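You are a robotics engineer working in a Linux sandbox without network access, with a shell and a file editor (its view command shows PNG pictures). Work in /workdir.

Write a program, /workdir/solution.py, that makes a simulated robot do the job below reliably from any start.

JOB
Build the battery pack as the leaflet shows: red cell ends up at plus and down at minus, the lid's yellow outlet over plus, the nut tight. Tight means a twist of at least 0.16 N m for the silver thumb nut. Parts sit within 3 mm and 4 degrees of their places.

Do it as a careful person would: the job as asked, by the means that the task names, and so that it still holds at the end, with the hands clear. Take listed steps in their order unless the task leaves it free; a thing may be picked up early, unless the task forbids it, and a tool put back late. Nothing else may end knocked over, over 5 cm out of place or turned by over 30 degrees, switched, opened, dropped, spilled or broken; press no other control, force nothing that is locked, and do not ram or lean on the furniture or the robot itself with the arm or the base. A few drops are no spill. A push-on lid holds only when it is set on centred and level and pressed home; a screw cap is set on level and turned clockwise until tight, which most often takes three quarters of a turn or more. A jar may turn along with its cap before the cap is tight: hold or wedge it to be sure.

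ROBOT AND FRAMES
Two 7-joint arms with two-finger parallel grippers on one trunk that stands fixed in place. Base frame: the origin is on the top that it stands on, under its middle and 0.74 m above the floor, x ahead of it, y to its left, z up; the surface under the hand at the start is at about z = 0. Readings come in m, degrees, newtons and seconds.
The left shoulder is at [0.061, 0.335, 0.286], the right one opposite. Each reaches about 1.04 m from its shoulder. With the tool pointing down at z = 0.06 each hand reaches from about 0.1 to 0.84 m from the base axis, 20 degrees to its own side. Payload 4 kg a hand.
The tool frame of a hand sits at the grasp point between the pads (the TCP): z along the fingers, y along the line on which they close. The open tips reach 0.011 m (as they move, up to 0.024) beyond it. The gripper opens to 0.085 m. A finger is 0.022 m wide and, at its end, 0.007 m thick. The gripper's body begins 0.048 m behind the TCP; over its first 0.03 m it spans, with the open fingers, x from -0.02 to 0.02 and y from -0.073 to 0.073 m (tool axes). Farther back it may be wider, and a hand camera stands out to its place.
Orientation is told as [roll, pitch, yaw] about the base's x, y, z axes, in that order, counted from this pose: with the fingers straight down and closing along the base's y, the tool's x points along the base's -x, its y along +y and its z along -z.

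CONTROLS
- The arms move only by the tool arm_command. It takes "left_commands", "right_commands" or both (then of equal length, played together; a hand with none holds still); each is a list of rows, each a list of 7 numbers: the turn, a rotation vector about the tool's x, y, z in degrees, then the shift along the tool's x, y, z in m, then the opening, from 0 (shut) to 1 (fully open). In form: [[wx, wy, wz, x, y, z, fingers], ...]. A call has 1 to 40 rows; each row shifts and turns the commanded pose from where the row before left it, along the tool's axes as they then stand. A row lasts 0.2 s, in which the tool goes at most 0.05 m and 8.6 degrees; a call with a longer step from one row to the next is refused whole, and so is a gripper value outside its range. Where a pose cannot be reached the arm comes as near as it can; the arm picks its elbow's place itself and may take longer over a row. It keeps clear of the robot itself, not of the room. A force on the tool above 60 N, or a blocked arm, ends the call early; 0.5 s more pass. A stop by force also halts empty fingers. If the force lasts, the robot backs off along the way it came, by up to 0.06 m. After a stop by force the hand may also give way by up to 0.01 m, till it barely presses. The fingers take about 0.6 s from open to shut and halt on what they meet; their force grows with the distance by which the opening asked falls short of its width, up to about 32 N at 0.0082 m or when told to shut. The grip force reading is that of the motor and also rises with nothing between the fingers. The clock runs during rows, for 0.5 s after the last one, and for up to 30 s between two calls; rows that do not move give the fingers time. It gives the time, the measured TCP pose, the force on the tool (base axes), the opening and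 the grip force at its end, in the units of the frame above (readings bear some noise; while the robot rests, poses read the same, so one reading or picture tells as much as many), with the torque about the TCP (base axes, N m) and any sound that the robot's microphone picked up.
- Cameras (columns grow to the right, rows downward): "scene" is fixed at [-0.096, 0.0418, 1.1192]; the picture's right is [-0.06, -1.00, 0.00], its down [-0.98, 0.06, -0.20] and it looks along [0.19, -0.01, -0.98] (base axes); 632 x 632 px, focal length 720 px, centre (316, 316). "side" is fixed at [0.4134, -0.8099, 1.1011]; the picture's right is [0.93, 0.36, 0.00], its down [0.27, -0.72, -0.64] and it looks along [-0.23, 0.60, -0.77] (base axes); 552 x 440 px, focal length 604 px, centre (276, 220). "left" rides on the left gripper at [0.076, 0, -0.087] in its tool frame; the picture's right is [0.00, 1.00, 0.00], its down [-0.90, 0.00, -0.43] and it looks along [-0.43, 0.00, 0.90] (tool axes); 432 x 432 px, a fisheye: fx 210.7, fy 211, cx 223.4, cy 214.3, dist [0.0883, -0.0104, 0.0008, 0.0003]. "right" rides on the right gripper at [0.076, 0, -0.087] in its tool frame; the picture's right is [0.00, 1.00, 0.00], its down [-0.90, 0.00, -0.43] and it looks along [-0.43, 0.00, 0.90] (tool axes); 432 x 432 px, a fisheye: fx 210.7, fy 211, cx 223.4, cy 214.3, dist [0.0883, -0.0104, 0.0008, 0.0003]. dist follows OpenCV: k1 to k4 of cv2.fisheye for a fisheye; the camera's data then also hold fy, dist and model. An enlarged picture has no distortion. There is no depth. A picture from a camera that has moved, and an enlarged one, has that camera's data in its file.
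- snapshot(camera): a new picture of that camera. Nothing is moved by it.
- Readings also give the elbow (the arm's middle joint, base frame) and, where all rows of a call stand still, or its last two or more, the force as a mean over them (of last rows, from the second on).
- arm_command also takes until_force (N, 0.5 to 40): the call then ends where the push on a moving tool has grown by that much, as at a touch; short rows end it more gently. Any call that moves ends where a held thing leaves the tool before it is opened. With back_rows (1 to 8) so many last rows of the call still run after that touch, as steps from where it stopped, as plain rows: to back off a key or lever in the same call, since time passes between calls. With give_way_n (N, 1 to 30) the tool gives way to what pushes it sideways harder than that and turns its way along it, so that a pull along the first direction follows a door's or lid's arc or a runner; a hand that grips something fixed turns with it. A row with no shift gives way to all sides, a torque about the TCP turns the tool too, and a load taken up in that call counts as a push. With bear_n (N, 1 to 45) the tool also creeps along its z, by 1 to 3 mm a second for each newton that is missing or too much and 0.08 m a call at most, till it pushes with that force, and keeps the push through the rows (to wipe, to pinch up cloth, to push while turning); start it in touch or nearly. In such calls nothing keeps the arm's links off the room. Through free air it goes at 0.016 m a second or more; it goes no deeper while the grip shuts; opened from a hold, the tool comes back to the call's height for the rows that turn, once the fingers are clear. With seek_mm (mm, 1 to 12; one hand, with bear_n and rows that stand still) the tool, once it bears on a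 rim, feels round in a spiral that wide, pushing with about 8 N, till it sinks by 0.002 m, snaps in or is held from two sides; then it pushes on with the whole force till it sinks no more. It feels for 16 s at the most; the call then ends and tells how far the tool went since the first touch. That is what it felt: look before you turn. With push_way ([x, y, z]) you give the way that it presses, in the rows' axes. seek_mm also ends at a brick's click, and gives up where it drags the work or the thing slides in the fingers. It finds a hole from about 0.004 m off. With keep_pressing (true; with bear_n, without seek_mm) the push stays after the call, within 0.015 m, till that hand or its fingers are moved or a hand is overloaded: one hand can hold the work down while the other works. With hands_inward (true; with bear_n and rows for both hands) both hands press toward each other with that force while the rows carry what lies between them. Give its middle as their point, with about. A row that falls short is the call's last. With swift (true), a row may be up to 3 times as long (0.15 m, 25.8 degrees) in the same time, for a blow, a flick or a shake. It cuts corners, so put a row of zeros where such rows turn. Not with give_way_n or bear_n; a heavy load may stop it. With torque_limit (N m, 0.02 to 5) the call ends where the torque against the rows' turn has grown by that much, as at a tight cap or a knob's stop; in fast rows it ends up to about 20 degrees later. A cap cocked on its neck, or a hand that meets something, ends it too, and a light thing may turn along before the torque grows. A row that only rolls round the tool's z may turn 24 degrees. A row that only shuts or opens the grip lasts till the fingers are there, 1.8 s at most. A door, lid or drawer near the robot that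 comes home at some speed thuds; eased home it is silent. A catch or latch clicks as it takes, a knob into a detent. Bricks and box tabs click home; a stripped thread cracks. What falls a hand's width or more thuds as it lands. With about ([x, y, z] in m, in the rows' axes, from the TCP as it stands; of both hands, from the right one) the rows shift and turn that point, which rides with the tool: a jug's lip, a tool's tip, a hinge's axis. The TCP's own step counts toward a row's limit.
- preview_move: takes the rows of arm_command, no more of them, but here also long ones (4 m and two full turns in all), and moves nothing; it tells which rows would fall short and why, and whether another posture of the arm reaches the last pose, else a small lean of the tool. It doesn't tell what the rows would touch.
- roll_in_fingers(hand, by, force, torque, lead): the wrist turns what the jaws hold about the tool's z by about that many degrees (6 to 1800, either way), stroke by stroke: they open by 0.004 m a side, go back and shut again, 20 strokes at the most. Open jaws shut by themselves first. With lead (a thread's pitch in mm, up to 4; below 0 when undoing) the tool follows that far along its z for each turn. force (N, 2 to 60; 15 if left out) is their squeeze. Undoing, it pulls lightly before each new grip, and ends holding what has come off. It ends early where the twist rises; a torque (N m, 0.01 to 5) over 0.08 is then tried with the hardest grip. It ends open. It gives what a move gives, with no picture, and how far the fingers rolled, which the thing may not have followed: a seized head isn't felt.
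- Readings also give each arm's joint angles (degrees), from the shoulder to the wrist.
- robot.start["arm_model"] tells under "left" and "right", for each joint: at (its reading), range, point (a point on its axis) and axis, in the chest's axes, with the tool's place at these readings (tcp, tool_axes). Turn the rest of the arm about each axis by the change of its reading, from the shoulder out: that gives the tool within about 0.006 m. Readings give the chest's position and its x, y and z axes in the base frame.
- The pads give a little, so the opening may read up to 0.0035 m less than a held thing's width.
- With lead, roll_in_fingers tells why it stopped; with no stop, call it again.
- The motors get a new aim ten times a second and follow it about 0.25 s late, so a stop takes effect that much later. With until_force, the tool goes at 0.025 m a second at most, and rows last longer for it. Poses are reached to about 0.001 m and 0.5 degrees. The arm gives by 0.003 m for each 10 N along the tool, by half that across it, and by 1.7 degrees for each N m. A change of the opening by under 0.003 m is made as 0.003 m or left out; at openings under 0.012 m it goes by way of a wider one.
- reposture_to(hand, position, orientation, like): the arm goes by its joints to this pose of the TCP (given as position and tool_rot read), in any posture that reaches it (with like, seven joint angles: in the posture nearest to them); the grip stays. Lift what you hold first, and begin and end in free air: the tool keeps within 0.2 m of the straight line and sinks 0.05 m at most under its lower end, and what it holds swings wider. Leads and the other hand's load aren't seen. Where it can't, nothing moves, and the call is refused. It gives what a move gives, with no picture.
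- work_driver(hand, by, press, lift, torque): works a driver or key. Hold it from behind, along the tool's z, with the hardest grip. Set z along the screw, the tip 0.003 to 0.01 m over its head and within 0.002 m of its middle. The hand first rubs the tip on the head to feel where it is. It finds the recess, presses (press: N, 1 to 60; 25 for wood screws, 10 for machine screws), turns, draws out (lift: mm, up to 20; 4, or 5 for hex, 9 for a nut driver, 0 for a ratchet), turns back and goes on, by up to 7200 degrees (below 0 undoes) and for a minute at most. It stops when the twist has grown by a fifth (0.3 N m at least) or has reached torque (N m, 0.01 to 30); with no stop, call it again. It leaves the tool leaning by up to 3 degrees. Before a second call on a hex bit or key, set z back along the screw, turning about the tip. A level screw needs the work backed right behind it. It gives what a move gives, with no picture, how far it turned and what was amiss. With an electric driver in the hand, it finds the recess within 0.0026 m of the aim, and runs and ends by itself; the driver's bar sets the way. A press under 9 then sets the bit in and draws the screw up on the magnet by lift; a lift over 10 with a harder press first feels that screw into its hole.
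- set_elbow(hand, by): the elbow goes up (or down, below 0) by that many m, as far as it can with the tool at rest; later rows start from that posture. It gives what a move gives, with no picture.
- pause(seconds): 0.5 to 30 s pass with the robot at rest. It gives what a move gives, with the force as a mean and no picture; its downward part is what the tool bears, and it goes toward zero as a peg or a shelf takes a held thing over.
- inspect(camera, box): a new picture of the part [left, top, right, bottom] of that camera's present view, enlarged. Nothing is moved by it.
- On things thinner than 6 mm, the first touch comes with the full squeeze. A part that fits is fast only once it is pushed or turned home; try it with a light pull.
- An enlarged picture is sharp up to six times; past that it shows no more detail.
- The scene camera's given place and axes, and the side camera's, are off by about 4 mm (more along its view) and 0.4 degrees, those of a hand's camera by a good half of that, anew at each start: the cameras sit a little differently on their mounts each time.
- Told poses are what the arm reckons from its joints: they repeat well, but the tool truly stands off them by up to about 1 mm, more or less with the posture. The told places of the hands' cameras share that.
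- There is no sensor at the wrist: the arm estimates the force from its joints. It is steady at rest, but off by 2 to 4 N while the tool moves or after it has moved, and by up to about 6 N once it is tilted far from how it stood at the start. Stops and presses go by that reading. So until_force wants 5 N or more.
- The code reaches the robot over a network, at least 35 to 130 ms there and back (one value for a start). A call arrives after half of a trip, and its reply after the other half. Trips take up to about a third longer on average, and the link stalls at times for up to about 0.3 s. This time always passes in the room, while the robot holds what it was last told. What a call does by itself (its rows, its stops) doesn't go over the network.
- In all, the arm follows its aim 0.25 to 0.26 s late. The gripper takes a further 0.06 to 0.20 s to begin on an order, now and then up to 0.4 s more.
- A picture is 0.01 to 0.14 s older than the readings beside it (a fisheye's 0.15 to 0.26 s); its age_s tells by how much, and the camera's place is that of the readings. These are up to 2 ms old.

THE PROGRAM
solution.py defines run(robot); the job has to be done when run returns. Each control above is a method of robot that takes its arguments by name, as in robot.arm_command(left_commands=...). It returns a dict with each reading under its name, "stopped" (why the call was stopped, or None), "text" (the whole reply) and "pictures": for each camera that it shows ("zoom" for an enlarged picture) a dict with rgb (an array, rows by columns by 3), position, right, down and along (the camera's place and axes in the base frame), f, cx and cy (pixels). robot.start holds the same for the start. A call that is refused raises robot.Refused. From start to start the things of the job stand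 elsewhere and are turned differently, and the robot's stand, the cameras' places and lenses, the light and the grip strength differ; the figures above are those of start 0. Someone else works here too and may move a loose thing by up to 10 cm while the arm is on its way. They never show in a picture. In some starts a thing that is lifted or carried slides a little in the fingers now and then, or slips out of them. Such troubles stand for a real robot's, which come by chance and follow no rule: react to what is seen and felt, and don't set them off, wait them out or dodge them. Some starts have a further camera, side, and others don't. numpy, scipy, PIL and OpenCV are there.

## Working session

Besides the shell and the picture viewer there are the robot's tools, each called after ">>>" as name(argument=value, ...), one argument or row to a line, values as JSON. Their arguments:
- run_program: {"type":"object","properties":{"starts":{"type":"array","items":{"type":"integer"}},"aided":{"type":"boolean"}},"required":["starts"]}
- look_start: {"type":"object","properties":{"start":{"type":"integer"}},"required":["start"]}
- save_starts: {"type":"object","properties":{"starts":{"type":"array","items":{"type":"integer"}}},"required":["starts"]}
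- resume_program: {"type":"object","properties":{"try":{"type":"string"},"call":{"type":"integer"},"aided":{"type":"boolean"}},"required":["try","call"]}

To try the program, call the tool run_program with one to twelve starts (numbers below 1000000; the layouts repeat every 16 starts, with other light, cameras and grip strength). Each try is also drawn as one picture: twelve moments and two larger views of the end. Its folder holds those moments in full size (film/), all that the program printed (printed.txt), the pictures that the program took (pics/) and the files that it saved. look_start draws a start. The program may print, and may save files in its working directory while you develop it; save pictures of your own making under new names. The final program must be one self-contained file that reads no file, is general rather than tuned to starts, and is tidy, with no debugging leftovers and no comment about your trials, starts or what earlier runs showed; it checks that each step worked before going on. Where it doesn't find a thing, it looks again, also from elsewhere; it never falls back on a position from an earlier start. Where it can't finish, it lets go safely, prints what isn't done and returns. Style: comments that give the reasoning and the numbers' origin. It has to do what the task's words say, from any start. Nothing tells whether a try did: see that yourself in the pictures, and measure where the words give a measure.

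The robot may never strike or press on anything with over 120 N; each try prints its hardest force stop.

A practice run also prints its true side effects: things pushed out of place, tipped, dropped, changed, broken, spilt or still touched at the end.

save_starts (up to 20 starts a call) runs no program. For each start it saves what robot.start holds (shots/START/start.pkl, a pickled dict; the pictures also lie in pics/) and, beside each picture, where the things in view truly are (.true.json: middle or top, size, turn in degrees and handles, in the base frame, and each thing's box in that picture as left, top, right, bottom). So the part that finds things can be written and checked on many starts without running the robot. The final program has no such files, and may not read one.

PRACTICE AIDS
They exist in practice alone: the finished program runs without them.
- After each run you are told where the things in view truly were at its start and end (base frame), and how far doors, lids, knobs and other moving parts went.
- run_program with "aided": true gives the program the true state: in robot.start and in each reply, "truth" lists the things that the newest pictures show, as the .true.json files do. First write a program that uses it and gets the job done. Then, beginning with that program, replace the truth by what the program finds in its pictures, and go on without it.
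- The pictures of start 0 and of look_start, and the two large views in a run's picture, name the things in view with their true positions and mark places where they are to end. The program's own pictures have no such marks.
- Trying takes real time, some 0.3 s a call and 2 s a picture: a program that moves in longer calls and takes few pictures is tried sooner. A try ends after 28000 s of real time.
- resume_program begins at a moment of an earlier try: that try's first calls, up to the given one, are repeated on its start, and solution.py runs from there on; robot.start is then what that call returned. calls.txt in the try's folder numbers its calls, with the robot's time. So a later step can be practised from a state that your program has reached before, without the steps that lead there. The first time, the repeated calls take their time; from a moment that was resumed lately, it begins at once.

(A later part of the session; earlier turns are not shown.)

```bash
cd /workdir; cat dev/src/60_job.py
```

```text
# ----------------------------------------------------------------------- job

TIGHT = 0.16        # N m
MOST_STEPS = 40     # a smooth run takes 10
HALF_TURN = pose(rotation=turn(Z, 180))


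def extent(model):
    """Half the side of a picture that shows all of the model."""
    return 0.012 + (model.high - model.low).max() / 2


def refined(view, part):
    """The resting part's pose to a fraction of a millimetre."""
    if part.match < 0.6 and part.floor < 0:   # it may be propped on something
        propped = search(view, part, (0.004, 0.004, 0, 12, 12, 12), grounded=True)
        if propped.match > part.match + 0.12:
            return fit(propped, [view], (0.002, 0.002, 0.002, 3, 3, 3), reach=0.002)[0]
    play = 0.7 * (part.floor > 0)   # a cell can lean a little in its hole
    return fit(part, [view], (0.003, 0.003, 0.0002, play, play, 5), reach=0.002)[0]


def as_held(view, load, tool):
    """The load as it now sits in the fingers; it can slide along the pads and pivot between them."""
    axes, model = tool[:3, :3], load.model
    before = Thing(model, tool @ load.pose)
    kept, _ = fit(before, [view], (0.001, 0.0005, 0.0002, 0.3, 0.3, 0.3), axes, reach=0.002)
    guesses = [before] + [search(view, before, (slide, 0, slide, 0, 2000 * slide, 0), axes)
                          for slide in (0.0015, 0.003, 0.005, 0.008, 0.012)]
    slid = [fit(guess, [view], (0.004, 0.0005, 0.004, 0.4, 6, 0.4), axes)[0] for guess in guesses]
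    # One picture tells depth and tilt less well than they were known on the
    # table, so these are kept unless a change fits plainly better.
    held = max([kept, *slid], key=lambda thing: snugness(view, thing) * (1.2 if thing is kept else 1))
    return Thing(model, inv(tool) @ held.pose) if view.match(held) > 0.5 * model.least else None


def height_over_seat(view, seat, shell):
    """How far the part stands above its seat, or None if none is there the right way round."""
    expected = seated_at(seat, shell)
    rough = search(view, expected, (0.0003, 0.0003, 0.003, 0, 0, 0))
    found, _ = fit(rough, [view], (0.0003, 0.0003, 0.002, 1, 1, 1), reach=0.002)
    if view.match(found) < 0.45 * seat.model.least or apart(found.pose, expected.pose) > 0.002:
        return None
    return found.place[2] - expected.place[2]


def plus_lead(view, shell):
    """By how much the red plus signs agree better with this pose of the shell than with it turned round."""
    side = carried(inv(shell), view.eye)[1]
    if abs(side) < 0.04:   # the signs are on the long faces
        return 0
    marks = np.array([(x + dx, np.sign(side) * BAR_HALF_WIDTH, z)
                      for x in HOLES[::2] for dx in (-0.002, 0, 0.002) for z in (-0.008, -0.010, -0.012)])
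    return view.colour("red", carried(shell, marks)) - view.colour("red", carried(shell, marks * [-1, 1, 1]))


class Job:
    def __init__(self, robot):
        self.rig, self.bench = Rig(robot), Bench()
        self.arm = None        # the one at work
        self.is_tight = False

    # Getting about.

    def park(self, arm):
        """Takes the hand up and away from the shell, out of the way of the cameras and the other arm."""
        away = -45 * np.sign((self.bench.shell.place[1] if self.bench.shell else 0) - arm.shoulder[1])
        goal = tool_pose(arm.shoulder + turn(Z, away) @ [0.33, 0, 0.07], away + 180)
        if apart(arm.aim, goal) > 0.01:
            arm.travel(goal, self.bench.room())

    def park_both(self):
        for arm in self.rig.arms * 2:   # one may have to wait for the other
            self.park(arm)

    def use(self, arm):
        for other in self.rig.arms:
            if other is not arm:
                self.park(other)
        self.arm = arm

    def go_over(self, goal):
        room = self.bench.room()
        if not self.arm.travel(self.arm.hover(goal, room, self.arm.outline()), room):
            raise Setback(f"the {self.arm.side} arm found no way to its goal")

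    # Looking.

    def look_down(self, point, distance, half, yaw):
        """A view by the empty hand from above the point, as near the given yaw as is easy."""
        arm, room = self.arm, self.bench.room()
        if arm.opening < FULL_OPENING:
            arm.rise(room)
            arm.set_fingers(FULL_OPENING)
        sideways = unit(np.cross(Z, point - arm.shoulder))
        choices = []
        for spin, lean in itertools.product(range(-180, 180, 30), (0, 15, -15, 30, -30)):
            tool = arm.hover(tool_pose(point, yaw + spin, lean * sideways) @ pose(-distance * Z), room, arm.outline())
            choices.append((arm.strain(tool) + abs(spin) / 30 + abs(lean) / 5 + 30 * tool[2, 3], tool))
        for cost, tool in sorted(choices, key=lambda pair: pair[0])[:8]:
            if cost < np.inf and arm.travel(tool, room):
                return arm.camera.look(point, half)
        return None

    def views(self):
        """Views of the work area, ever more thorough: by the fixed cameras, then by hand from two sides."""
        shell, latest = self.bench.shell, (self.arm or self.rig.arms[0]).aim[:3, 3]
        if not shell:
            yield from (camera.look_wide() for camera in self.rig.cameras)
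        self.park_both()
        middle = shell.place * [1, 1, 0] if shell else 0.28 * X
        for camera in self.rig.cameras:
            for dy in (-0.19, 0.19) if shell else (-0.55, -0.19, 0.19, 0.55):
                yield camera.look(middle + [0.03, dy, 0], 0.27)
        span = 0.3 if shell else 0.7
        spots = [middle + [dx, dy, 0] for dx in (-0.11, 0.11) for dy in np.arange(-span, span + 0.1, 0.2)]
        for spin, spot in itertools.product((0, 100), sorted(spots, key=lambda p: norm(p - latest))):
            self.use(min(self.rig.arms, key=lambda arm: abs(norm((spot - arm.shoulder)[:2]) - 0.4)))
            yield self.look_down(spot, 0.3, 0.18, bearing(spot - self.arm.shoulder) + 180 + spin)

    def survey(self, is_enough):
        for view in filter(None, self.views()):
            self.bench.note(view)
            if is_enough():
                return

    def find_shell(self):
        for view in filter(None, self.views()):
            found = detect(view, SHELL)
            if found and found[0].match > SHELL.least:
                self.bench.shell = shell = found[0]
                break
        else:
            raise Setback("the shell is nowhere to be seen")
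        self.park_both()
        for camera in self.rig.cameras:
            view = camera.look(shell.place, 0.12)
            for found in detect(view, SHELL)[:1] if view else []:
                if found.match > SHELL.least:
                    camera.gains = view.balance(found)
            if not self.bench.leaflets:
                self.bench.note_leaflets(camera.look_wide())
        self.survey(self.bench.is_complete)

    def calibrate(self, arm):
        """Measures the shell from all sides, and with it the camera's mount, and reads the signs.

        Opposite views cancel the mount's sideways error; two heights tell its
        tilt from its shift.
        """
        self.use(arm)
        shell, views, guides = self.bench.shell, [], []
        row = bearing(shell.pose[:3, 0])
        for quarter in sorted(range(4), key=lambda k: arm.twist(tool_pose(shell.place, row + 90 * k))):
            view = self.look_down(shell.place, 0.09 if quarter % 2 else 0.17, 0.08, row + 90 * quarter)
            for found in detect(view, SHELL, expected=[shell.place], most=2)[:1] if view else []:
                if found.match > SHELL.least:
                    views.append(view)
                    guides.append(found.pose if found.pose[:3, 0] @ shell.pose[:3, 0] > 0 else found.pose @ HALF_TURN)
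        lead = sum(plus_lead(view, guide) for view, guide in zip(views, guides))
        if len(views) < 3 or abs(lead) < 0.15:
            raise Setback(f"the {arm.side} camera did not show the shell and its signs clearly")
        shell, mount = fit(Thing(SHELL, guides[0]), views, (0.01, 0.01, 0, 0, 0, 3),
                           mount_doubt=(0.002, 0.002, 0.002, 0.3, 0.3, 0.3), guides=guides)
        arm.camera.mount, arm.camera.gains = mount, views[0].balance(Thing(SHELL, guides[0]))
        arm.shell = self.bench.shell = Thing(SHELL, shell.pose if lead > 0 else shell.pose @ HALF_TURN)

    def look_closely(self, part, yaw):
        """The part as the hand sees it from close by; it is followed if it has been moved."""
        bench, model = self.bench, part.model
        for distance, half, spin in ((0.1, 0.085, 0), (0.2, 0.16, 0), (0.1, 0.085, 90), (0.1, 0.085, -90)):
            view = self.look_down(part.place, distance, half, yaw + spin)
            seen = [thing for thing in bench.note(view, close=True) if thing.model is model] if view else []
            if seen:
                nearest = min(seen, key=lambda thing: apart(thing.pose, part.pose) - 0.1 * thing.match)
                if half < 0.1 and apart(nearest.pose, part.pose) < 0.03:
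                    nearest.pose = refined(view, nearest).pose
                    return nearest
                part = nearest
        bench.forget(part)
        bench.mirages.append(part)
        raise Setback(f"no {model.name} is where one seemed to be")

    def review(self, seats):
        """Looks at the pack, notes which of these seats are filled, and returns how high their parts stand."""
        arm, heights = self.arm, {}
        middle = carried(arm.shell.pose, np.mean([seat.place for seat in seats], axis=0))
        view = self.look_down(middle, 0.05, 0.075, yaw_of(arm.aim))
        if view is None:
            raise Setback("the pack could not be looked at")
        for seat in seats:
            height = height_over_seat(view, seat, arm.shell)
            if height is not None and -0.003 < height < 0.003 + THREAD * (seat.model is NUT):
                heights[seat] = height
        self.bench.filled = [seat for seat in self.bench.filled if seat not in seats] + list(heights)
        return heights

    # Handling.

    def prices(self):
        return {arm: 0 if arm is self.arm else 2 for arm in self.rig.arms if arm.shell}

    def choose(self, model):
        """A plan for the next part of this kind, made from a close look by the arm that carries it out."""
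        bench = self.bench
        if not bench.candidates(model):
            self.survey(lambda: bench.candidates(model))
        # A part in the shell blocks a seat, and one that stands free is the most easily upset.
        parts = sorted(bench.candidates(model), key=lambda part: (
            not inside(bench.shell, part.place), turns_needed(model, part.up, bench.open_seats(model)), part.floor))
        for part in parts:
            prices = self.prices()
            rough = next(plans(part, prices, bench), None)
            for arm in sorted(prices, key=lambda a: norm(a.shoulder - part.place) - bool(rough and rough.arm is a)):
                self.use(arm)
                part = self.look_closely(part, yaw_of(rough.tool if rough else arm.aim))
                for plan in itertools.islice(plans(part, {arm: 0}, bench), 30):
                    if is_feasible(plan, bench):
                        return plan
        raise Setback(f"no {model.name} can be taken" if parts else f"a {model.name} is nowhere to be seen")

    def pick(self, plan):
        arm, part, name = plan.arm, plan.part, plan.part.model.name
        arm.set_fingers(plan.opening)
        self.go_over(plan.tool)
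        # A last look from just above tells whether it still lies there.
        if arm.lower(shifted(plan.tool, 0.03 * Z)):
            raise Setback(f"the hand met something over the {name}")
        arm.move([arm.aim])
        view = arm.camera.look(part.place, extent(part.model))
        if view:
            seen = search(view, part, (0.002, 0.002, 0, 0, 0, 2))
            if seen.match < 0.6 * part.model.least or apart(seen.pose, part.pose) > 0.004:
                raise Setback(f"the {name} is no longer where it was")
        if arm.lower(plan.tool) and arm.tool[2, 3] > plan.tool[2, 3] + 0.003:
            raise Setback(f"the hand met something at the {name}")
        if not arm.grip(plan.width):
            raise Setback(f"the fingers did not close on the {name}")
        arm.load = Thing(part.model, inv(arm.tool) @ part.pose)
        self.bench.forget(part)
        arm.rise(self.bench.room())

    def measure_load(self, goal):
        """Measures the load on the way to the goal, where bare table lies behind it in the picture."""
        arm, room = self.arm, self.bench.room()
        above = arm.hover(goal, room, arm.outline())
        eye, points = carried(above, arm.camera.frame[:3, 3]), spine(Thing(arm.load.model, above @ arm.load.pose))
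        behind = eye + (points - eye) * np.minimum((eye[2] - 0.02) / np.maximum(eye[2] - points[:, 2:], 0.01), 3)
        offsets = sorted((radius * way for radius in (0.05, 0.08) for way in around(8)), key=lambda offset: (
            arm.strain(shifted(above, offset)) + 30 * norm(offset) - 200 * min(room.distance(behind + offset).min(), 0.03)))
        for offset in offsets[:4]:
            if arm.travel(arm.hover(shifted(above, offset), room, arm.outline()), room):
                view = arm.camera.look(carried(arm.tool, arm.load.place), extent(arm.load.model))
                load = view and as_held(view, arm.load, arm.tool)
                if load:
                    arm.load = load
                    return True
        return False

    def adapted(self, plan, may_seat):
        """The plan, or another ending for the load as it now sits in the fingers."""
        arm, bench = plan.arm, self.bench
        room, load = bench.room(), arm.load
        if may_seat and pose_cost(arm, plan.release(load), room, plan.opening) < np.inf:
            return plan
        spots = free_spots(arm, bench, room, load.model)
        options = [plan] * may_seat + [dataclasses.replace(plan, up=up, moves_left=1) for up in (plan.up, plan.part.up)]
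        for option in options:
            for _, ending in endings(option, load, bench, room, spots):
                return ending
        raise Setback(f"there is no place to put the {load.model.name}")

    def set_in(self, plan):
        """Lowers the load to its place; tells whether it went all the way down."""
        arm, goal = plan.arm, plan.release(plan.arm.load)
        self.go_over(goal)
        arm.lower(shifted(goal, -0.008 * Z))
        if plan.seat and arm.tool[2, 3] > goal[2, 3] + 0.003:   # on a rim: feel for the hole
            arm.follow([arm.aim] * 2, bear_n=12, seek_mm=3, push_way=[float(v) for v in -arm.aim[2, :3]])
            arm.aim = arm.tool
        return arm.tool[2, 3] < goal[2, 3] + 0.003

    def move_part(self, model):
        """Takes one part to its seat, or to a free spot from which it can be taken better."""
        plan = self.choose(model)
        self.pick(plan)
        arm, bench = plan.arm, self.bench
        for attempt in range(5):
            measured = self.measure_load(plan.release(arm.load))
            plan = self.adapted(plan, may_seat=measured and attempt < 3)
            if self.set_in(plan):
                break
            arm.rise(bench.room())
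        else:
            raise Setback(f"the {model.name} would not go down")
        if plan.seat and model is NUT:   # start the thread before letting go
            self.roll(150, 8)
        part = Thing(model, arm.tool @ arm.load.pose)
        arm.set_fingers(plan.opening)
        if not plan.seat:
            bench.loose.append(part)
        elif not self.review([plan.seat]):
            raise Setback(f"the {model.name} is not in its seat")

    # The nut.

    def roll(self, degrees, stride, **options):
        """Turns the hand clockwise about the post, following the thread; tells whether that was stopped."""
        arm = self.arm
        post = pose(arm.shell.place)
        angles = np.linspace(0, degrees, 2 + int(abs(degrees) / stride))[1:]
        path = [post @ pose(-0.001 * a / 360 * Z, turn(Z, -a)) @ inv(post) @ arm.aim for a in angles]
        return arm.follow(path, **options) is not None

    def stroke(self, width):
        """Grips the nut, turns it and lets go; returns the turn made and the twist that it bore at the end."""
        arm = self.arm
        if not arm.grip(width):
            raise Setback("the fingers did not close on the nut")
        start = yaw_of(arm.tool)
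        if self.roll(240, 23, torque_limit=0.2):
            # The hand gives way after a stop, so the twist is built up again, slowly.
            self.roll(15, 2)
        held = arm.reading("wrist_torque")[2]
        arm.set_fingers(width + 2 * SIDE_GAP)
        # The reading has an offset that changes with each move; the open hand shows it.
        return (start - yaw_of(arm.tool) + 30) % 360 - 30, held - arm.reading("wrist_torque")[2]

    def tighten(self):
        """Runs the nut down stroke by stroke till it takes the twist that counts as tight."""
        arm, seat = self.arm, SEATS[-1]
        height = self.review([seat]).get(seat)
        if height is None:
            raise Setback("the nut is not on the post")
        width, place = 2 * NUT.high[0], carried(arm.shell.pose, seat.place)
        yaw = bearing(place - arm.shoulder) + 180 + 120

        def grip_pose():   # the tips reach 6 mm below the disc's middle
            return tool_pose(place + (max(height, 0) + tip_length(width) - 0.006) * Z, yaw)

        arm.set_fingers(width + 2 * SIDE_GAP)
        self.go_over(grip_pose())
        if arm.lower(grip_pose()):
            raise Setback("the hand met something at the nut")
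        proofs = 0
        for _ in range(24):
            turned, twist = self.stroke(width)
            height -= 0.001 * turned / 360
            proofs += twist > TIGHT + 0.02
            if proofs == 2:
                break
            self.roll(-turned, 23)
            arm.move(straight(arm.aim, grip_pose()))
        else:
            raise Setback("the nut did not get tight")
        if self.review([seat]).get(seat, 1) > 0.0025:
            raise Setback("the nut stopped short of the lid")
        self.is_tight = True

    # The whole.

    def let_go(self):
        """Opens the hand, after lowering what it holds onto whatever is below, and lifts it clear."""
        arm = self.arm
        if arm is None:
            return
        if arm.load:
            lowest = carried(arm.aim, arm.outline()[:, :3])[:, 2].min()
            arm.lower(shifted(arm.aim, -(lowest + 0.003) * Z))
        if arm.ordered == 0:
            arm.set_fingers(max(arm.opening, arm.reading("grip_width")) + 2 * SIDE_GAP)
        arm.rise(self.bench.room())

    def due(self):
        """The kind of part that goes in next, in the leaflet's order."""
        return next((model for model in PARTS if self.bench.open_seats(model)), None)

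    def take_stock(self):
        """After a setback a part may have fallen anywhere, also into its seat."""
        self.let_go()
        if self.arm and self.arm.shell:
            self.review(self.bench.open_seats(self.due()) if self.due() else SEATS[-1:])
            self.survey(self.bench.is_complete)

    def step(self):
        if self.bench.shell is None:
            return self.find_shell()
        # Both arms have to measure the shell while its holes still show.
        for arm in sorted(self.rig.arms, key=lambda a: -norm(a.shoulder - self.bench.shell.place)):
            if not arm.shell and not self.bench.filled and norm(arm.shoulder - self.bench.shell.place) < 0.68:
                return self.calibrate(arm)
        return self.move_part(self.due()) if self.due() else self.tighten()

    def undone(self):
        missing = [f"{len(self.bench.open_seats(model))} x {model.name} not in place"
                   for model in PARTS if self.bench.open_seats(model)]
        return missing + ["the nut not tightened"] * (not self.is_tight)


def run(robot):
    job, unsettled = Job(robot), False
    for _ in range(MOST_STEPS):
        try:
            if unsettled:
                job.take_stock()
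            job.step()
            unsettled = False
        except (Setback, robot.Refused) as setback:
            print(f"Setback: {setback}")
            unsettled = True
        if job.is_tight:
            break
    for action in (job.let_go, job.park_both):
        try:
            action()
        except (Setback, robot.Refused) as setback:
            print(f"Setback: {setback}")
    print("Not done: " + "; ".join(job.undone()) if job.undone() else "The pack is built and the nut is tight.")
```

```bash
cd /workdir; cat dev/src/00_head.py dev/src/10_models.py
```

```text
"""Build the battery pack: four cells, the spacer, the lid and the thumb nut.

Each part is found by fitting a model of it to the pictures, looked at again
from close by, gripped, measured in the fingers and only then set in. A part
that has fallen over, or cannot be taken straight, is first set down the right
way up on a free spot. Lengths are in metres and angles in degrees; a pose is a
4 x 4 matrix, in the base frame unless it says otherwise.
"""
import dataclasses
import functools
import heapq
import itertools

import cv2
import numpy as np
from scipy.optimize import least_squares
from scipy.spatial.transform import Rotation

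# ------------------------------------------------------------------ geometry

X, Y, Z = np.eye(3)
norm = np.linalg.norm
inv = np.linalg.inv


def unit(v):
    return v / (norm(v, axis=-1, keepdims=True) + 1e-12)


def turn(axis, degrees):
    """The rotation by so many degrees (one number or several) about a unit axis."""
    return Rotation.from_rotvec(np.multiply.outer(degrees, axis), degrees=True).as_matrix()


def turn_vector(rotation):
    return Rotation.from_matrix(rotation).as_rotvec(degrees=True)


def angle(a, b):
    return np.degrees(np.arctan2(norm(np.cross(a, b)), a @ b))


def swing(a, b):
    """The least rotation that takes direction a to direction b."""
    return turn(unit(np.cross(a, b)), angle(a, b))


def wrapped(degrees):
    return (degrees + 180) % 360 - 180


def pose(place=(0, 0, 0), rotation=np.eye(3)):
    """A pose, or a stack of poses from stacks of places or rotations."""
    place, rotation = np.asarray(place, float), np.asarray(rotation, float)
    out = np.zeros(np.broadcast_shapes(place.shape[:-1], rotation.shape[:-2]) + (4, 4))
    out[..., :3, :3], out[..., :3, 3], out[..., 3, 3] = rotation, place, 1
    return out


def carried(frame, points):
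    return np.asarray(points) @ frame[:3, :3].T + frame[:3, 3]


def shifted(frame, by):
    return pose(by) @ frame


def nudged(frame, step, axes=np.eye(3)):
    """The pose shifted by step[:3] and turned about its origin by step[3:], in the given axes."""
    rotation = Rotation.from_rotvec(step[..., 3:] @ axes.T, degrees=True).as_matrix()
    return pose(frame[:3, 3] + step[..., :3] @ axes.T, rotation @ frame[:3, :3])


def bearing(v):
    return np.degrees(np.arctan2(v[1], v[0]))


def apart(a, b):
    """The level distance between two poses."""
    return norm(a[:2, 3] - b[:2, 3])


def corners(low, high):
    return np.array(list(itertools.product(*zip(low, high))), float)


# -------------------------------------------------------------------- models
# Sizes are those of the parts, as measured in enlarged pictures. A model's
# origin is the middle of its main body, and z points up in the finished pack.

COLOURS = ("red", "green", "blue", "yellow", "orange", "black", "grey", "silver", "white", "wood")

CELL_RADIUS, CELL_HALF = 0.0105, 0.035
BAR_HALF_LENGTH, BAR_HALF_WIDTH = 0.0565, 0.014   # shell, spacer and lid share one outline
HOLES = (0.042, 0.0175, -0.0175, -0.042)          # along the row, from the outer plus
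SHELL_TOP, SHELL_FOOT, POST_TOP = 0.034, 0.004, 0.094
RACK_TOP, RACK_HOLES = 0.030, (-0.069, -0.023, 0.023, 0.069)
LEAFLET_LEAN = 30


def steps(half, spacing):
    """The middles of equal pieces of -half..half, each about `spacing` long."""
    count = max(1, round(2 * half / spacing))
    return ((np.arange(count) + 0.5) / count * 2 - 1) * half


def around(count):
    return turn(Z, (np.arange(count) + 0.5) * 360 / count) @ X


class Model:
    """What a thing looks like (coloured spots and edge points) and how it can lie.

    A round model is always rolled about its z till its x faces the camera, so
    that its outline runs along its +y and -y sides.
    """

    def __init__(self, name, keys, low, high, least=0.4, is_round=False, spacing=0.004, grain=0.001):
        self.name, self.keys, self.is_round = name, keys, is_round   # keys: its telling colours
        self.least = least   # the match from which it is believed; plain things need a higher one
        self.spacing, self.grain = spacing, grain   # of its points; of the pixels it is sought in
        self.low, self.high = np.array(low), np.array(high)
        self.spots = np.empty((0, 8))    # point, normal, weight, colour
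        self.edges = np.empty((0, 13))   # point, tangent, the two faces' normals, length
        self.rests = []                  # (its direction that points up, its origin's height)

    def paint(self, colour, points, normals, area):
        rows = np.empty((len(points), 8))
        rows[:, :3], rows[:, 3:6] = points, normals
        rows[:, 6:] = area / len(points), COLOURS.index(colour)
        self.spots = np.vstack([self.spots, rows])

    def trace(self, points, tangents, face, other_face, length):
        rows = np.empty((len(points), 13))
        rows[:, :3], rows[:, 3:6], rows[:, 6:9], rows[:, 9:12] = points, tangents, face, other_face
        rows[:, 12] = length / len(points)
        self.edges = np.vstack([self.edges, rows])

    def patch(self, colour, middle, u, v, normal, stress=1.0, holes=()):
        """A rectangle middle +- u +- v, less round holes given as (x, radius)."""
        spacing = 1.5 * self.spacing
        points = np.array([middle + a * unit(u) + b * unit(v)
                           for a in steps(norm(u), spacing) for b in steps(norm(v), spacing)])
        area = 4 * norm(u) * norm(v) * stress / len(points)
        for x, radius in holes:
            points = points[np.hypot(points[:, 0] - x, points[:, 1]) > radius + 0.001]
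        self.paint(colour, points, normal, area * len(points))

    def block(self, colour, middle, half, stress=1.0, holes=(), rounding=0.003):
        """A box with rounded corners; the holes run through it along z."""
        for i, j, k in ((0, 1, 2), (1, 2, 0), (2, 0, 1)):
            a, b, c = np.eye(3)[[i, j, k]]
            for side in (-1, 1):
                self.patch(colour, middle + side * half[k] * c, half[i] * a, half[j] * b,
                           side * c, stress, holes if k == 2 else ())
            if k < 2:
                along = steps(half[k] - rounding, self.spacing)
                for s, t in itertools.product((-1, 1), repeat=2):
                    line = middle + s * half[i] * a + t * half[j] * b + np.outer(along, c)
                    self.trace(line, c, s * a, t * b, 2 * half[k])

    def rim(self, middle, radius, normal, outer=False, stress=1.0):
        """A circle in a face; an outer rim also shows from the side."""
        out = around(int(np.clip(2 * np.pi * radius / self.spacing * 1.5, 12, 24)))
        self.trace(middle + radius * out, np.cross(Z, out), normal, out if outer else normal,
                   2 * np.pi * radius * stress)

    def ring(self, colour, middle, inner, outer, normal, stress=1.0):
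        self.paint(colour, middle + (inner + outer) / 2 * around(10), normal,
                   np.pi * (outer ** 2 - inner ** 2) * stress)

    def mantle(self, colour, radius, z0, z1, stress=1.0):
        """The half of a cylinder's side that faces the camera, with its outline."""
        middle, half = (z0 + z1) / 2, (z1 - z0) / 2
        out = turn(Z, np.array([-50.0, -17, 17, 50])) @ X
        for z in middle + steps(half, 0.008):
            self.paint(colour, radius * out + z * Z, out, 2.5 * radius * min(0.008, 2 * half) * stress)
        for side in (-1, 1):
            line = side * radius * Y + np.outer(middle + steps(half, self.spacing), Z)
            self.trace(line, Z, unit(side * Y + 2 * X), unit(side * Y - 2 * X), 2 * half)


def cell_model():
    """z points to the red end, which has a 14 mm band and the smaller metal disc."""
    r, h = CELL_RADIUS, CELL_HALF
    m = Model("cell", ("green", "red"), (-r, -r, -h), (r, r, h), is_round=True)
    m.mantle("green", r, -h, h - 0.014)
    m.mantle("red", r, h - 0.014, h, stress=2)
    m.ring("red", h * Z, 0.005, r, Z, stress=2)
    m.ring("green", -h * Z, 0.008, r, -Z, stress=2)
    m.ring("silver", -h * Z, 0, 0.008, -Z, stress=0.5)
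    for side, disc in ((1, 0.0043), (-1, 0.008)):
        m.rim(side * (h - 0.0005) * Z, r + 0.0001, side * Z, outer=True)
        m.rim(side * h * Z, disc, side * Z)
    out = around(20)
    m.trace((h - 0.014) * Z + r * out, np.cross(Z, out), out, out, 2 * np.pi * r)
    m.rests = [(Z, h), (-Z, h), (X, r)]
    return m


def spacer_model():
    half = np.array([BAR_HALF_LENGTH, BAR_HALF_WIDTH, 0.0055])
    m = Model("spacer", ("blue",), -half, half)
    m.block("blue", np.zeros(3), half, holes=[(x, 0.0115) for x in HOLES] + [(0, 0.003)])
    for side in (-1, 1):
        for x in HOLES:
            m.rim([x, 0, side * half[2]], 0.0117, side * Z)
        m.rim(side * half[2] * Z, 0.00315, side * Z)
    m.rests = [(Z, half[2]), (Y, half[1]), (X, half[0])]
    return m


def lid_model():
    """x points to the yellow outlet."""
    half = np.array([BAR_HALF_LENGTH, BAR_HALF_WIDTH, 0.007])
    m = Model("lid", ("grey",), -half, half + 0.008 * Z, 0.5)
    m.block("grey", np.zeros(3), half)
    # Nothing dark shows at the outlet, nor on the white lettering.
    x, y, z = m.spots[:, :3].T
    m.spots = m.spots[(m.spots[:, 5] < 0.5) | ((x < 0.036) & ((x > -0.018) | (abs(y) > 0.004)))]
    m.block("yellow", np.array([0.047, 0, 0.011]), np.array([0.004, 0.008, 0.004]),
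            stress=5, rounding=0.001)
    m.spots = m.spots[(m.spots[:, 2] < 0) | (m.spots[:, 5] > -0.5)]
    for side in (-1, 1):
        m.rim(side * half[2] * Z, 0.0032, side * Z, stress=2)
    for x in HOLES:   # the pockets for the cells, black on black
        m.rim([x, 0, -half[2]], 0.0108, -Z, stress=0.3)
    # Upside down it rests on the outlet and the far end: 8 mm over 100 mm.
    m.rests = [(Z, half[2]), (turn(Y, -4.5) @ -Z, 0.0115), (Y, half[1]), (-Y, half[1]),
               (X, half[0]), (-X, half[0])]
    return m


def nut_model():
    """A knurled disc with a boss underneath."""
    r, boss, hole = 0.0123, 0.007, 0.00325
    top, under, foot = 0.0055, -0.0045, -0.0105
    m = Model("nut", ("silver",), (-r, -r, foot), (r, r, top), 0.7, is_round=True, spacing=0.003, grain=0.0007)
    m.ring("silver", top * Z, 0.004, 0.008, Z)
    m.ring("silver", top * Z, 0.008, r, Z)
    m.ring("black", top * Z, 0, 0.002, Z, stress=6)
    m.ring("silver", under * Z, boss, r, -Z)
    m.ring("silver", foot * Z, hole, boss, -Z)
    m.mantle("silver", r, under, top, stress=0.1)   # it mirrors its surroundings
    m.rim((top - 0.0003) * Z, r, Z, outer=True)
    m.rim(under * Z, r - 0.0002, -Z, outer=True, stress=0.5)
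    m.rim(top * Z, hole, Z, stress=2)
    m.rim(foot * Z, boss, -Z)
    m.rim(foot * Z, hole, -Z, stress=2)
    # It can also lie on the edges of boss and disc together.
    m.rests = [(Z, -foot), (-Z, top), (X, r), (turn(Y, 48) @ Z, 0.0122)]
    return m


def shell_model():
    """The origin is the middle of the top face; an orange plate holds it."""
    low, high = (-BAR_HALF_LENGTH, -BAR_HALF_WIDTH, SHELL_FOOT - SHELL_TOP), (BAR_HALF_LENGTH, BAR_HALF_WIDTH, 0)
    m = Model("shell", ("orange",), low, high)
    m.patch("white", np.zeros(3), BAR_HALF_LENGTH * X, BAR_HALF_WIDTH * Y, Z,
            holes=[(x, 0.011) for x in HOLES] + [(0, 0.005)])
    for x in HOLES:   # the lower edge of the chamfer shows best
        m.rim([x, 0, -0.0013], 0.0108, Z)
    for side in (-1, 1):
        m.trace(side * BAR_HALF_WIDTH * Y + np.outer(steps(0.052, 0.004), X), X, -side * Y, -side * Y, 0.1)
        m.trace(side * BAR_HALF_LENGTH * X + np.outer(steps(0.010, 0.004), Y), Y, -side * X, -side * X, 0.02)
        m.patch("orange", [side * 0.069, 0, low[2]], 0.006 * X, 0.012 * Y, Z)
        m.patch("orange", [0, side * 0.021, low[2]], 0.06 * X, 0.003 * Y, Z, stress=0.5)
    m.rests = [(Z, SHELL_TOP)]
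    return m


def rack_model():
    half = np.array([0.09, 0.022, RACK_TOP / 2])
    m = Model("rack", ("wood",), -half, half, 0.55, spacing=0.005)
    m.block("wood", np.zeros(3), half, holes=[(x, 0.012) for x in RACK_HOLES])
    for x in RACK_HOLES:
        m.rim([x, 0, half[2]], 0.011, Z)
    m.rests = [(Z, half[2])]
    return m


def leaflet_model():
    """The origin is the middle of the printed face; what props it up lies behind, in -z."""
    half = np.array([0.21, 0.1485, 0.0005])
    m = Model("leaflet", ("white",), (-0.21, -0.1485, -0.16), half, spacing=0.015, grain=0.004)
    m.patch("white", np.zeros(3), half[0] * X, half[1] * Y, Z, stress=0.05)
    for side in (-1, 1):   # the margins are blank
        m.patch("white", side * 0.205 * X, 0.004 * X, half[1] * Y, Z)
        m.trace(side * half[0] * X + np.outer(steps(half[1], 0.012), Y), Y, Z, unit(side * X - 9 * Z), 0.3)
    m.patch("white", -0.144 * Y, half[0] * X, 0.004 * Y, Z)
    m.trace(-half[1] * Y + np.outer(steps(half[0], 0.012), X), X, Z, unit(-Y - 9 * Z), 0.6)
    m.rests = [(turn(X, LEAFLET_LEAN - 90) @ Z, 0.132)]
    return m


CELL, SPACER, LID, NUT = cell_model(), spacer_model(), lid_model(), nut_model()
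SHELL, RACK, LEAFLET = shell_model(), rack_model(), leaflet_model()
OUTLET = Model("outlet", ("yellow",), (0, 0, 0), (0.008, 0.016, 0.008))


@dataclasses.dataclass(eq=False)
class Thing:
    model: Model
    pose: np.ndarray
    match: float = 1.0    # how well its picture agreed with the model, 0 to 1
    floor: float = -1.0   # the height under which a hole hides it

    @property
    def place(self):
        return self.pose[:3, 3]

    @property
    def up(self):
        """Its own direction that now points up."""
        return self.pose[2, :3]
```

```bash
cd /workdir; cat dev/src/20_vision.py
```

```text
# -------------------------------------------------------------------- vision


def over(value, level, width):
    """A soft test of value > level."""
    return np.clip((value - level) / width + 0.5, 0, 1)


def colour_maps(rgb):
    """How well each pixel agrees with each of COLOURS.

    The log ratios u = red / green and v = blue / green hardly change with the
    light. They are near (1.2, -0.1) for red, (0.65, -0.65) orange, (-0.7, -0.6)
    green, (-0.6, 0.3) the spacer, (-0.2, 0.1) the mat, (0.1, -1.2) yellow and
    (0.15, -0.3) wood; the limits lie about halfway between neighbours.
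    """
    red, green, blue = np.moveaxis(np.log(rgb + 10), -1, 0)
    u, v, level = red - green, blue - green, rgb.max(axis=-1)
    neutral = over(v - u, -0.26, 0.14) * over(u - v, -0.2, 0.14) * over(u + v, -0.25, 0.2) * over(-u, -0.25, 0.2)
    maps = dict(
        red=over(u, 0.5, 0.3) * over(u + 1.8 * v, 0.15, 0.4),
        green=over(-u, 0.2, 0.2) * over(-v, 0.15, 0.2),
        blue=over(v - u + (level - 130).clip(-25) / 220, 0.62, 0.25) * over(v - u, 0.3, 0.15) * over(v, 0.08, 0.1),
        yellow=over(-v, 0.65, 0.3) * over(-u, -0.32, 0.15) * over(u, -0.15, 0.1) * over(level, 90, 40),
        orange=over(u, 0.42, 0.15) * over(-u - 1.8 * v, -0.15, 0.4),
        black=over(-level, -90, 50),
        grey=neutral * over(-level, -175, 50),   # the black lid, also in glare
        silver=neutral * over(level, 85, 50),
        white=neutral * over(level, 125, 60),
        wood=over(u - v, 0.25, 0.14) * over(-u, -0.45, 0.15) * over(u, 0.02, 0.08))
    return np.stack([maps[name] for name in COLOURS]).astype(np.float32)


def blurred(image, sigma):
    return cv2.GaussianBlur(image, (0, 0), sigma)


def camera_frame(picture):
    axes = np.array([picture["right"], picture["down"], picture["along"]]).T
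    return pose(picture["position"], Rotation.from_matrix(axes).as_matrix())


class View:
    """A pinhole picture and its camera; `focus` is the point whose distance sets the scale."""

    def __init__(self, picture, focus, mount=np.eye(4), gains=(1, 1, 1), blinds=()):
        self.rgb, self.focus = np.float32(picture["rgb"]) * np.float32(gains), np.asarray(focus, float)
        self.frame = camera_frame(picture) @ mount
        self.lens = np.array([[picture["f"], 0, picture["cx"]], [0, picture["f"], picture["cy"]], [0, 0, 1]])
        self.eye = self.frame[:3, 3]
        self.pixel = (self.focus - self.eye) @ self.frame[:3, 2] / picture["f"]   # metres
        self.tones = blurred(np.log(self.rgb + 25), 0.8)
        # Pixels that the robot itself covers, and those at the border, tell nothing.
        self.shown = np.zeros(self.rgb.shape[:2], np.uint8)
        self.shown[2:-2, 2:-2] = 1
        for box in blinds:
            cv2.fillConvexPoly(self.shown, cv2.convexHull(self.project(box).astype(np.int32)), 0)
        self.layers = {}

    def matrix(self, mount=np.eye(4)):
        return self.lens @ inv(self.frame @ mount)[:3]

    def project(self, points, mount=np.eye(4)):
        matrix = self.matrix(mount)
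        image = np.atleast_2d(points) @ matrix[:, :3].T + matrix[:, 3]
        return image[:, :2] / np.maximum(image[:, 2:], 0.005)

    def shows(self, points):
        height, width = self.shown.shape
        u, v = np.rint(np.clip(self.project(points), 0, [width - 1, height - 1])).astype(int).T
        return self.shown[v, u] > 0

    def at_height(self, pixel, z):
        ray = self.frame[:3, :3] @ inv(self.lens) @ [*pixel, 1]
        return self.eye + ray * (z - self.eye[2]) / min(ray[2], -1e-3)

    def match(self, thing):
        return self.layer(thing.model.grain).rate(thing.model, thing.pose[None], thing.floor)[0]

    def colour(self, name, points):
        layer = self.layer(0.001)
        index, _ = layer.locate(layer.matrix[None], points)
        return layer.colours[COLOURS.index(name)].take(index).mean()

    def balance(self, shell):
        """The gains that make the shell's top the slightly warm white that it is."""
        spots = SHELL.spots[SHELL.spots[:, 7] == COLOURS.index("white"), :3]
        pixels = np.float32(self.project(carried(shell.pose, spots)))
        samples = cv2.remap(self.rgb, pixels[None], None, cv2.INTER_NEAREST)[0]
        white = samples[samples[:, 2] >= np.median(samples[:, 2])].mean(0) + 1
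        return np.clip(np.array([1.02, 1, 0.95]) * white[1] / white, 0.85, 1.18)

    def layer(self, grain, smear=0.0):
        """The colour maps and the edge field, at `grain` metres a pixel if the picture is finer."""
        if (grain, smear) not in self.layers:
            self.layers[grain, smear] = Layer(self, min(1.0, self.pixel / grain), smear)
        return self.layers[grain, smear]


class Layer:
    """A view made ready for rating many poses at once."""

    def __init__(self, view, scale, smear):
        size = max(8, round(view.rgb.shape[1] * scale)), max(8, round(view.rgb.shape[0] * scale))
        rgb = cv2.resize(view.rgb, size, interpolation=cv2.INTER_AREA)
        sx, sy = size[0] / view.rgb.shape[1], size[1] / view.rgb.shape[0]
        self.shrink = np.array([[sx, 0, (sx - 1) / 2], [0, sy, (sy - 1) / 2], [0, 0, 1]])
        self.matrix, self.eye, self.size = self.shrink @ view.matrix(), view.eye, size
        self.pixel = view.pixel / sx
        self.shown = cv2.resize(view.shown, size, interpolation=cv2.INTER_NEAREST).astype(np.float32)
        self.shown[[0, -1]] = self.shown[:, [0, -1]] = 0
        self.colours = colour_maps(rgb)
        # Edges are kept as vectors of twice their angle, so that either polarity
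        # counts alike, and level off with contrast, so that faint ones count too.
        tones = blurred(np.log(rgb + 25), 0.6)
        gx, gy = (cv2.Sobel(tones, cv2.CV_32F, *order, scale=1 / 8) for order in ((1, 0), (0, 1)))
        field = np.stack([(gy * gy - gx * gx).mean(-1), (-2 * gx * gy).mean(-1)])
        self.field = field / ((gx * gx + gy * gy).mean(-1) + 0.035 ** 2)
        if smear:
            sigma = smear / self.pixel
            self.colours = np.stack([blurred(plane, sigma) for plane in self.colours])
            self.field = np.stack([blurred(plane, sigma) for plane in self.field]) * float(np.hypot(1, sigma / 1.5))

    def locate(self, matrices, points):
        """Flat pixel indices of the points under each matrix, and their homogeneous places."""
        image = matrices[..., :3] @ points.T + matrices[..., 3:]
        depth = np.maximum(image[:, 2], 0.005)
        u = np.clip(image[:, 0] / depth + 0.5, 0, self.size[0] - 1).astype(np.intp)
        v = np.clip(image[:, 1] / depth + 0.5, 0, self.size[1] - 1).astype(np.intp)
        return v * self.size[0] + u, image

    def rate(self, model, poses, floor=-1.0, thin=1):
        """Agreement, 0 to 1, of the model's colours and edges with the picture at each pose."""
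        poses = facing(model, poses, self.eye).astype(np.float32)
        matrices = self.matrix.astype(np.float32) @ poses
        eye = np.einsum("nji,nj->ni", poses[:, :3, :3], self.eye.astype(np.float32) - poses[:, :3, 3])

        def frontal(points, normals):
            return (eye @ normals.T - (points * normals).sum(1)) / norm(eye, axis=1, keepdims=True)

        def mean(points, index, weight, value):
            # What is hidden is mostly forgiven, up to about half of the whole.
            weight = weight * (poses[:, 2, :3] @ points.T + poses[:, 2, 3:] > floor)
            seen = weight * self.shown.take(index)
            whole = weight.sum(1) + 1e-12
            return (seen * value).sum(1) / np.maximum(0.75 * seen.sum(1) + 0.25 * whole, 0.65 * whole)

        spots = model.spots[::thin].astype(np.float32)
        index, _ = self.locate(matrices, spots[:, :3])
        value = self.colours.take(index + spots[:, 7].astype(np.intp) * self.shown.size)
        colour = mean(spots[:, :3], index, spots[:, 6] * np.maximum(frontal(spots[:, :3], spots[:, 3:6]), 0), value)

        edges = model.edges[::thin].astype(np.float32)
        points = edges[:, :3]
        index, image = self.locate(matrices, points)
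        along = matrices[..., :3] @ edges[:, 3:6].T
        du, dv = ((along[:, i] * image[:, 2] - image[:, i] * along[:, 2]) for i in (0, 1))
        length = du * du + dv * dv + 1e-12
        value = (self.field[0].take(index) * (du * du - dv * dv) + self.field[1].take(index) * 2 * du * dv) / length
        one, other = frontal(points, edges[:, 6:9]) > 0, frontal(points, edges[:, 9:12]) > 0
        # On the outline, where only one face shows, the model's colour has to end.
        beyond, _ = self.locate(matrices, points + model.spacing * unit(edges[:, 6:9] + edges[:, 9:12]))
        value = value - 0.7 * (one != other) * self.colours[COLOURS.index(model.keys[0])].take(beyond)
        outline = mean(points, index, (one | other) * edges[:, 12] * np.sqrt(length), value)
        return colour * (0.2 + 0.8 * outline)

    def seeds(self, model, most):
        """Pixels of the view at which the model's key colours stand out on its scale."""
        key = self.colours[[COLOURS.index(name) for name in model.keys]].max(0) * self.shown
        size = model.high - model.low
        sigma = 0.25 * np.sqrt(size.max() * np.median(size)) / self.pixel
        contrast = blurred(key, sigma) - blurred(key, 2.5 * sigma)
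        span = 2 * int(0.7 * sigma) + 3
        v, u = np.nonzero((contrast >= cv2.dilate(contrast, np.ones((span, span)))) & (contrast > 0.03))
        order = np.argsort(-contrast[v, u])[:most]
        return (np.c_[u, v, np.ones(len(u))][order] @ inv(self.shrink).T)[:, :2]


def facing(model, poses, eye):
    """The poses, with a round model rolled to face the camera."""
    if not model.is_round:
        return poses
    axis, toward = poses[..., :3, 2], eye - poses[..., :3, 3]
    side = unit(np.cross(axis, toward + 1e-7 * X))
    return pose(poses[..., :3, 3], np.stack([np.cross(side, axis), side, axis], axis=-1))


def resting(up):
    """A rotation that makes the direction `up` point up."""
    return turn(X, 180) if up[2] < -0.9999 else swing(up, Z)


def search(view, thing, spread, axes=np.eye(3), grounded=False):
    """The best pose near the thing's; `spread` is the doubt in its three shifts and turns.

    A cloud of guesses is rated, and the next cloud is drawn more narrowly
    round the best few. In a wide search the first clouds are rated on a
    smeared copy of the picture, where a near miss still counts. A grounded
    guess is lowered till it touches the table.
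    """
    model, spread = thing.model, np.array(spread, float)
    random = np.random.default_rng(0)
    any_way, wide = spread[5] >= 180, spread[0] > 0.005
    count = 200 if not spread[3:].any() else 1200 if wide and not model.is_round else 600
    guesses = random.normal(0, spread, (count, 6))
    guesses[0] = 0
    width = np.minimum(spread, 30) / 2.5
    for rank in range(7):
        poses = nudged(thing.pose, guesses, axes)
        if grounded:
            poses[:, 2, 3] = -(poses[:, 2, :3] @ model.edges[:, :3].T).min(1)
        layer = view.layer(model.grain, smear=2 * model.grain * (wide and rank < 3))
        match = layer.rate(model, poses, thing.floor, thin=3 if rank < 4 else 1)
        order = np.argsort(-match)
        if rank == 3 and match[order[0]] < 0.12:
            break
        best = guesses[order[:max(2, 20 - 4 * rank)]]
        fresh = best[random.integers(len(best), size=count // (3 if rank < 3 else 6))]
        guesses = np.vstack([best, fresh + random.normal(0, width, fresh.shape)])
        if any_way and not model.is_round:
            # A long part also fits fairly well end for end, or a hole further along.
            slide = np.r_[poses[order[0], :2, 0], np.zeros(4)] * spread[0]
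            guesses = np.vstack([guesses, best + [0, 0, 0, 0, 0, 180],
                                 best[0] + np.outer(np.linspace(-4, 4, 61), slide)])
        width = width * 0.6
    return Thing(model, poses[order[0]], match[order[0]], thing.floor)


def inside(thing, point, margin=0.0):
    """Whether the point lies over or under a level thing's outline."""
    local = carried(inv(thing.pose), point)[:2]
    return np.all(local > thing.model.low[:2] - margin) and np.all(local < thing.model.high[:2] + margin)


def distinct(things):
    """The best of each group of matches that claim the same room."""
    kept = []
    for thing in sorted(things, key=lambda t: -t.match):
        if not any(clash(thing, other) for other in kept):
            kept.append(thing)
    return kept


def spine(thing):
    """Points along a thing's longest axis."""
    size = thing.model.high - thing.model.low
    return carried(thing.pose, np.outer(np.linspace(-0.4, 0.4, 9), size * (size == size.max())))


def clash(a, b):
    if a.model is b.model is LEAFLET:
        return apart(a.pose, b.pose) < 0.35
    gaps = norm(spine(a)[:, None] - spine(b)[None], axis=2)
    return gaps.min() < (0.017 if a.model is b.model else 0.011) or apart(a.pose, b.pose) < 0.012


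def detect(view, model, supports=(), expected=(), most=12):
    """Matches of the model in the view, best first.

    Each seed is tried in every way that the model can rest, on the table and
    on or in those `supports` (thing, height of its top, depth of its holes)
    that lie under it.
    """
    size = (model.high - model.low).max()
    found = []
    layer = view.layer(model.grain)
    seeds = [*layer.seeds(model, most), *(view.project(place)[0] for place in expected)]
    if model is RACK:   # it is the colour of the table, but the cells in it stand out
        seeds += [*layer.seeds(CELL, 5)]
    if model is LID:    # shadows are as dark, but its outlet stands out
        seeds += [*layer.seeds(OUTLET, 2)]
    for pixel in seeds:
        trials = []
        for (up, height), (holder, top, depth) in itertools.product(model.rests, [(None, 0, 0), *supports]):
            sunk = model is CELL and up[2] != 0 and depth > 0
            place = view.at_height(pixel, height + top - sunk * depth)
            if holder is None or inside(holder, place, 0.02):
                start = Thing(model, pose(place, resting(up)), floor=top if sunk else -1)
                any_way = not (model.is_round and abs(up[2]) == 1)
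                trial = search(view, start, (0.15 * size, 0.15 * size, 0, 0, 0, 180 * any_way))
                if (inside(holder, trial.place) if holder else
                        not any(inside(other, trial.place, -0.003) for other, _, _ in supports)):
                    trials.append(trial)
        # From afar a nut looks much the same however it lies; the usual way goes first.
        found += sorted(trials, key=lambda t: -t.match - 0.05 * (abs(t.up[2]) > 0.99))[:1]
    return distinct(found)


def detect_leaflets(view, shell):
    """Leaflets stand behind the work and face the robot; arms and wall are as white, so no seeds."""
    (up, height), = LEAFLET.rests
    guesses = [Thing(LEAFLET, pose([shell.place[0] + 0.27, shell.place[1] + dy, height], turn(Z, -90) @ resting(up)))
               for dy in np.arange(-0.8, 0.81, 0.1)]
    return distinct([search(view, guess, (0.05, 0.05, 0, 0, 0, 8)) for guess in guesses])


def find_edges(view, model, at, reach, floor, mount):
    """The model's visible edge points, the picture's edges within `reach` of them, and their normals."""
    points, tangents = carried(at, model.edges[:, :3]), model.edges[:, 3:6] @ at[:3, :3].T
    toward = unit(view.eye - points)
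    frontal = np.maximum(*[(model.edges[:, i:i + 3] @ at[:3, :3].T * toward).sum(1) for i in (6, 9)])
    keep = ((frontal > 0.02) & (points[:, 2] > floor) & view.shows(points)
            & (norm(np.cross(tangents, toward), axis=1) > 0.15))
    if not keep.any():
        return np.empty((0, 3)), np.empty((0, 2)), np.empty((0, 2))
    pixels = view.project(points[keep], mount)
    along = unit(view.project(points[keep] + 1e-4 * tangents[keep], mount) - pixels)
    across = along[:, ::-1] * [1, -1]
    reach = max(reach / view.pixel, 1.5)
    offsets = np.arange(-reach - 1.5, reach + 1.6, 0.5)
    profile = 0
    for slide in (-1.5, 0, 1.5):
        line = (pixels + slide * along)[:, None] + offsets[:, None] * across[:, None]
        profile = profile + cv2.remap(view.tones, line.astype(np.float32), None, cv2.INTER_CUBIC) / 3
    slope, offsets = norm(profile[:, 4:] - profile[:, :-4], axis=2), offsets[2:-2]
    # Of several edges the strong and near one is taken; a parabola gives its exact place.
    peak = (slope[:, 1:-1] >= slope[:, :-2]) & (slope[:, 1:-1] > slope[:, 2:]) & (slope[:, 1:-1] > 0.06)
    worth = peak * np.sqrt(slope[:, 1:-1]) * np.exp(-(offsets[1:-1] / reach) ** 2)
    index, rows = worth.argmax(1) + 1, np.arange(len(pixels))
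    a, b, c = (slope[rows, index + i] for i in (-1, 0, 1))
    offset = offsets[index] + 0.25 * (a - c) / np.minimum(a - 2 * b + c, -1e-9)
    good = worth.max(1) > 0
    return model.edges[keep, :3][good], (pixels + offset[:, None] * across)[good], across[good]


def snugness(view, thing):
    """How many of the thing's edge points lie within about 0.25 mm of an edge in the picture."""
    at = facing(thing.model, thing.pose, view.eye)
    points, pixels, across = find_edges(view, thing.model, at, 0.0005, thing.floor, np.eye(4))
    error = ((view.project(carried(at, points)) - pixels) * across).sum(1) * view.pixel
    return np.exp(-(error / 0.00025) ** 2).sum()


def fit(thing, views, doubt, axes=np.eye(3), mount_doubt=np.zeros(6), reach=0.003, guides=()):
    """The thing moved till its edges lie on those of the pictures, and the camera's correction.

    `doubt` tells how far it may be off in each of the three shifts and turns,
    in `axes`; `mount_doubt` the same for the camera on its mount. Where the views
    disagree at first, `guides` gives the pose at which each one shows the thing.
    """
    model, doubts = thing.model, np.r_[doubt, mount_doubt]
    free = doubts > 0
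    start = facing(model, thing.pose, views[0].eye)

    def unpack(values):
        step = np.zeros(12)
        step[free] = values * doubts[free]
        return nudged(start, step[:6], axes), nudged(np.eye(4), step[6:])

    def misfit(values, found, noise):
        at, mount = unpack(values)
        parts = [values]
        for view, (points, pixels, across) in zip(views, found):
            # Edge errors are mostly shared, so that a picture counts as some 20
            # measurements; Cauchy's loss mutes the edges of other things.
            error = ((view.project(carried(at, points), mount) - pixels) * across).sum(1)
            error = error / max(noise / view.pixel, 0.4)
            parts.append(np.sign(error) * np.sqrt(np.log1p(error ** 2) * 20 / max(len(error), 20)))
        return np.concatenate(parts)

    values = np.zeros(free.sum())
    for window in np.geomspace(reach, reach / 4, 4):
        at, mount = unpack(values)
        found = [find_edges(view, model, guide, window, thing.floor, mount)
                 for view, guide in zip(views, guides or [at] * len(views))]
        values = least_squares(misfit, values, args=(found, 0.003 if guides else window / 5), max_nfev=8).x
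        guides = ()
    at, mount = unpack(values)
    return Thing(model, at, thing.match, thing.floor), mount


class Camera:
    """A fixed camera, or that of a hand."""

    def __init__(self, robot, name, blinds, arm=None):
        self.robot, self.name, self.blinds, self.arm = robot, name, blinds, arm
        self.data = robot.start["pictures"][name]
        self.frame = camera_frame(self.data)
        if arm:
            self.frame = inv(arm.tool) @ self.frame
        self.mount, self.gains = np.eye(4), np.ones(3)   # corrections, found at the shell

    def look(self, focus, half):
        """An enlarged view of what lies within `half` of the focus, or None if that is out of sight."""
        data = self.data
        x, y, z = carried(inv(self.arm.tool @ self.frame if self.arm else self.frame), focus)
        off_axis = np.arctan2(np.hypot(x, y), z)
        radius = np.tan(min(off_axis, 1.5))
        if data.get("model") == "fisheye":
            radius = off_axis * (1 + np.polyval([*data["dist"][::-1], 0], off_axis ** 2))
        middle = np.array([data["cx"], data["cy"]]) + data["f"] * radius * unit(np.array([x, y]))
        size = np.array(data["rgb"].shape[1::-1])
        span = min(2 * data["f"] * np.arctan(half / norm([x, y, z])), size.min())
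        if np.any(abs(middle - size / 2) > size / 2 + span / 4):
            return None
        corner = np.clip(middle - span / 2, 0, size - span)
        return self.enlarged([*corner, *(corner + span)], focus)

    def look_wide(self):
        """All that a fixed camera sees."""
        along = self.frame[:3, 2]
        focus = self.frame[:3, 3] - along * self.frame[2, 3] / min(along[2], -0.2)
        return self.enlarged([0, 0, *self.data["rgb"].shape[1::-1]], focus)

    def enlarged(self, box, focus):
        picture = self.robot.inspect(camera=self.name, box=[int(edge) for edge in box])["pictures"]["zoom"]
        return View(picture, focus, self.mount, self.gains, self.blinds())
```

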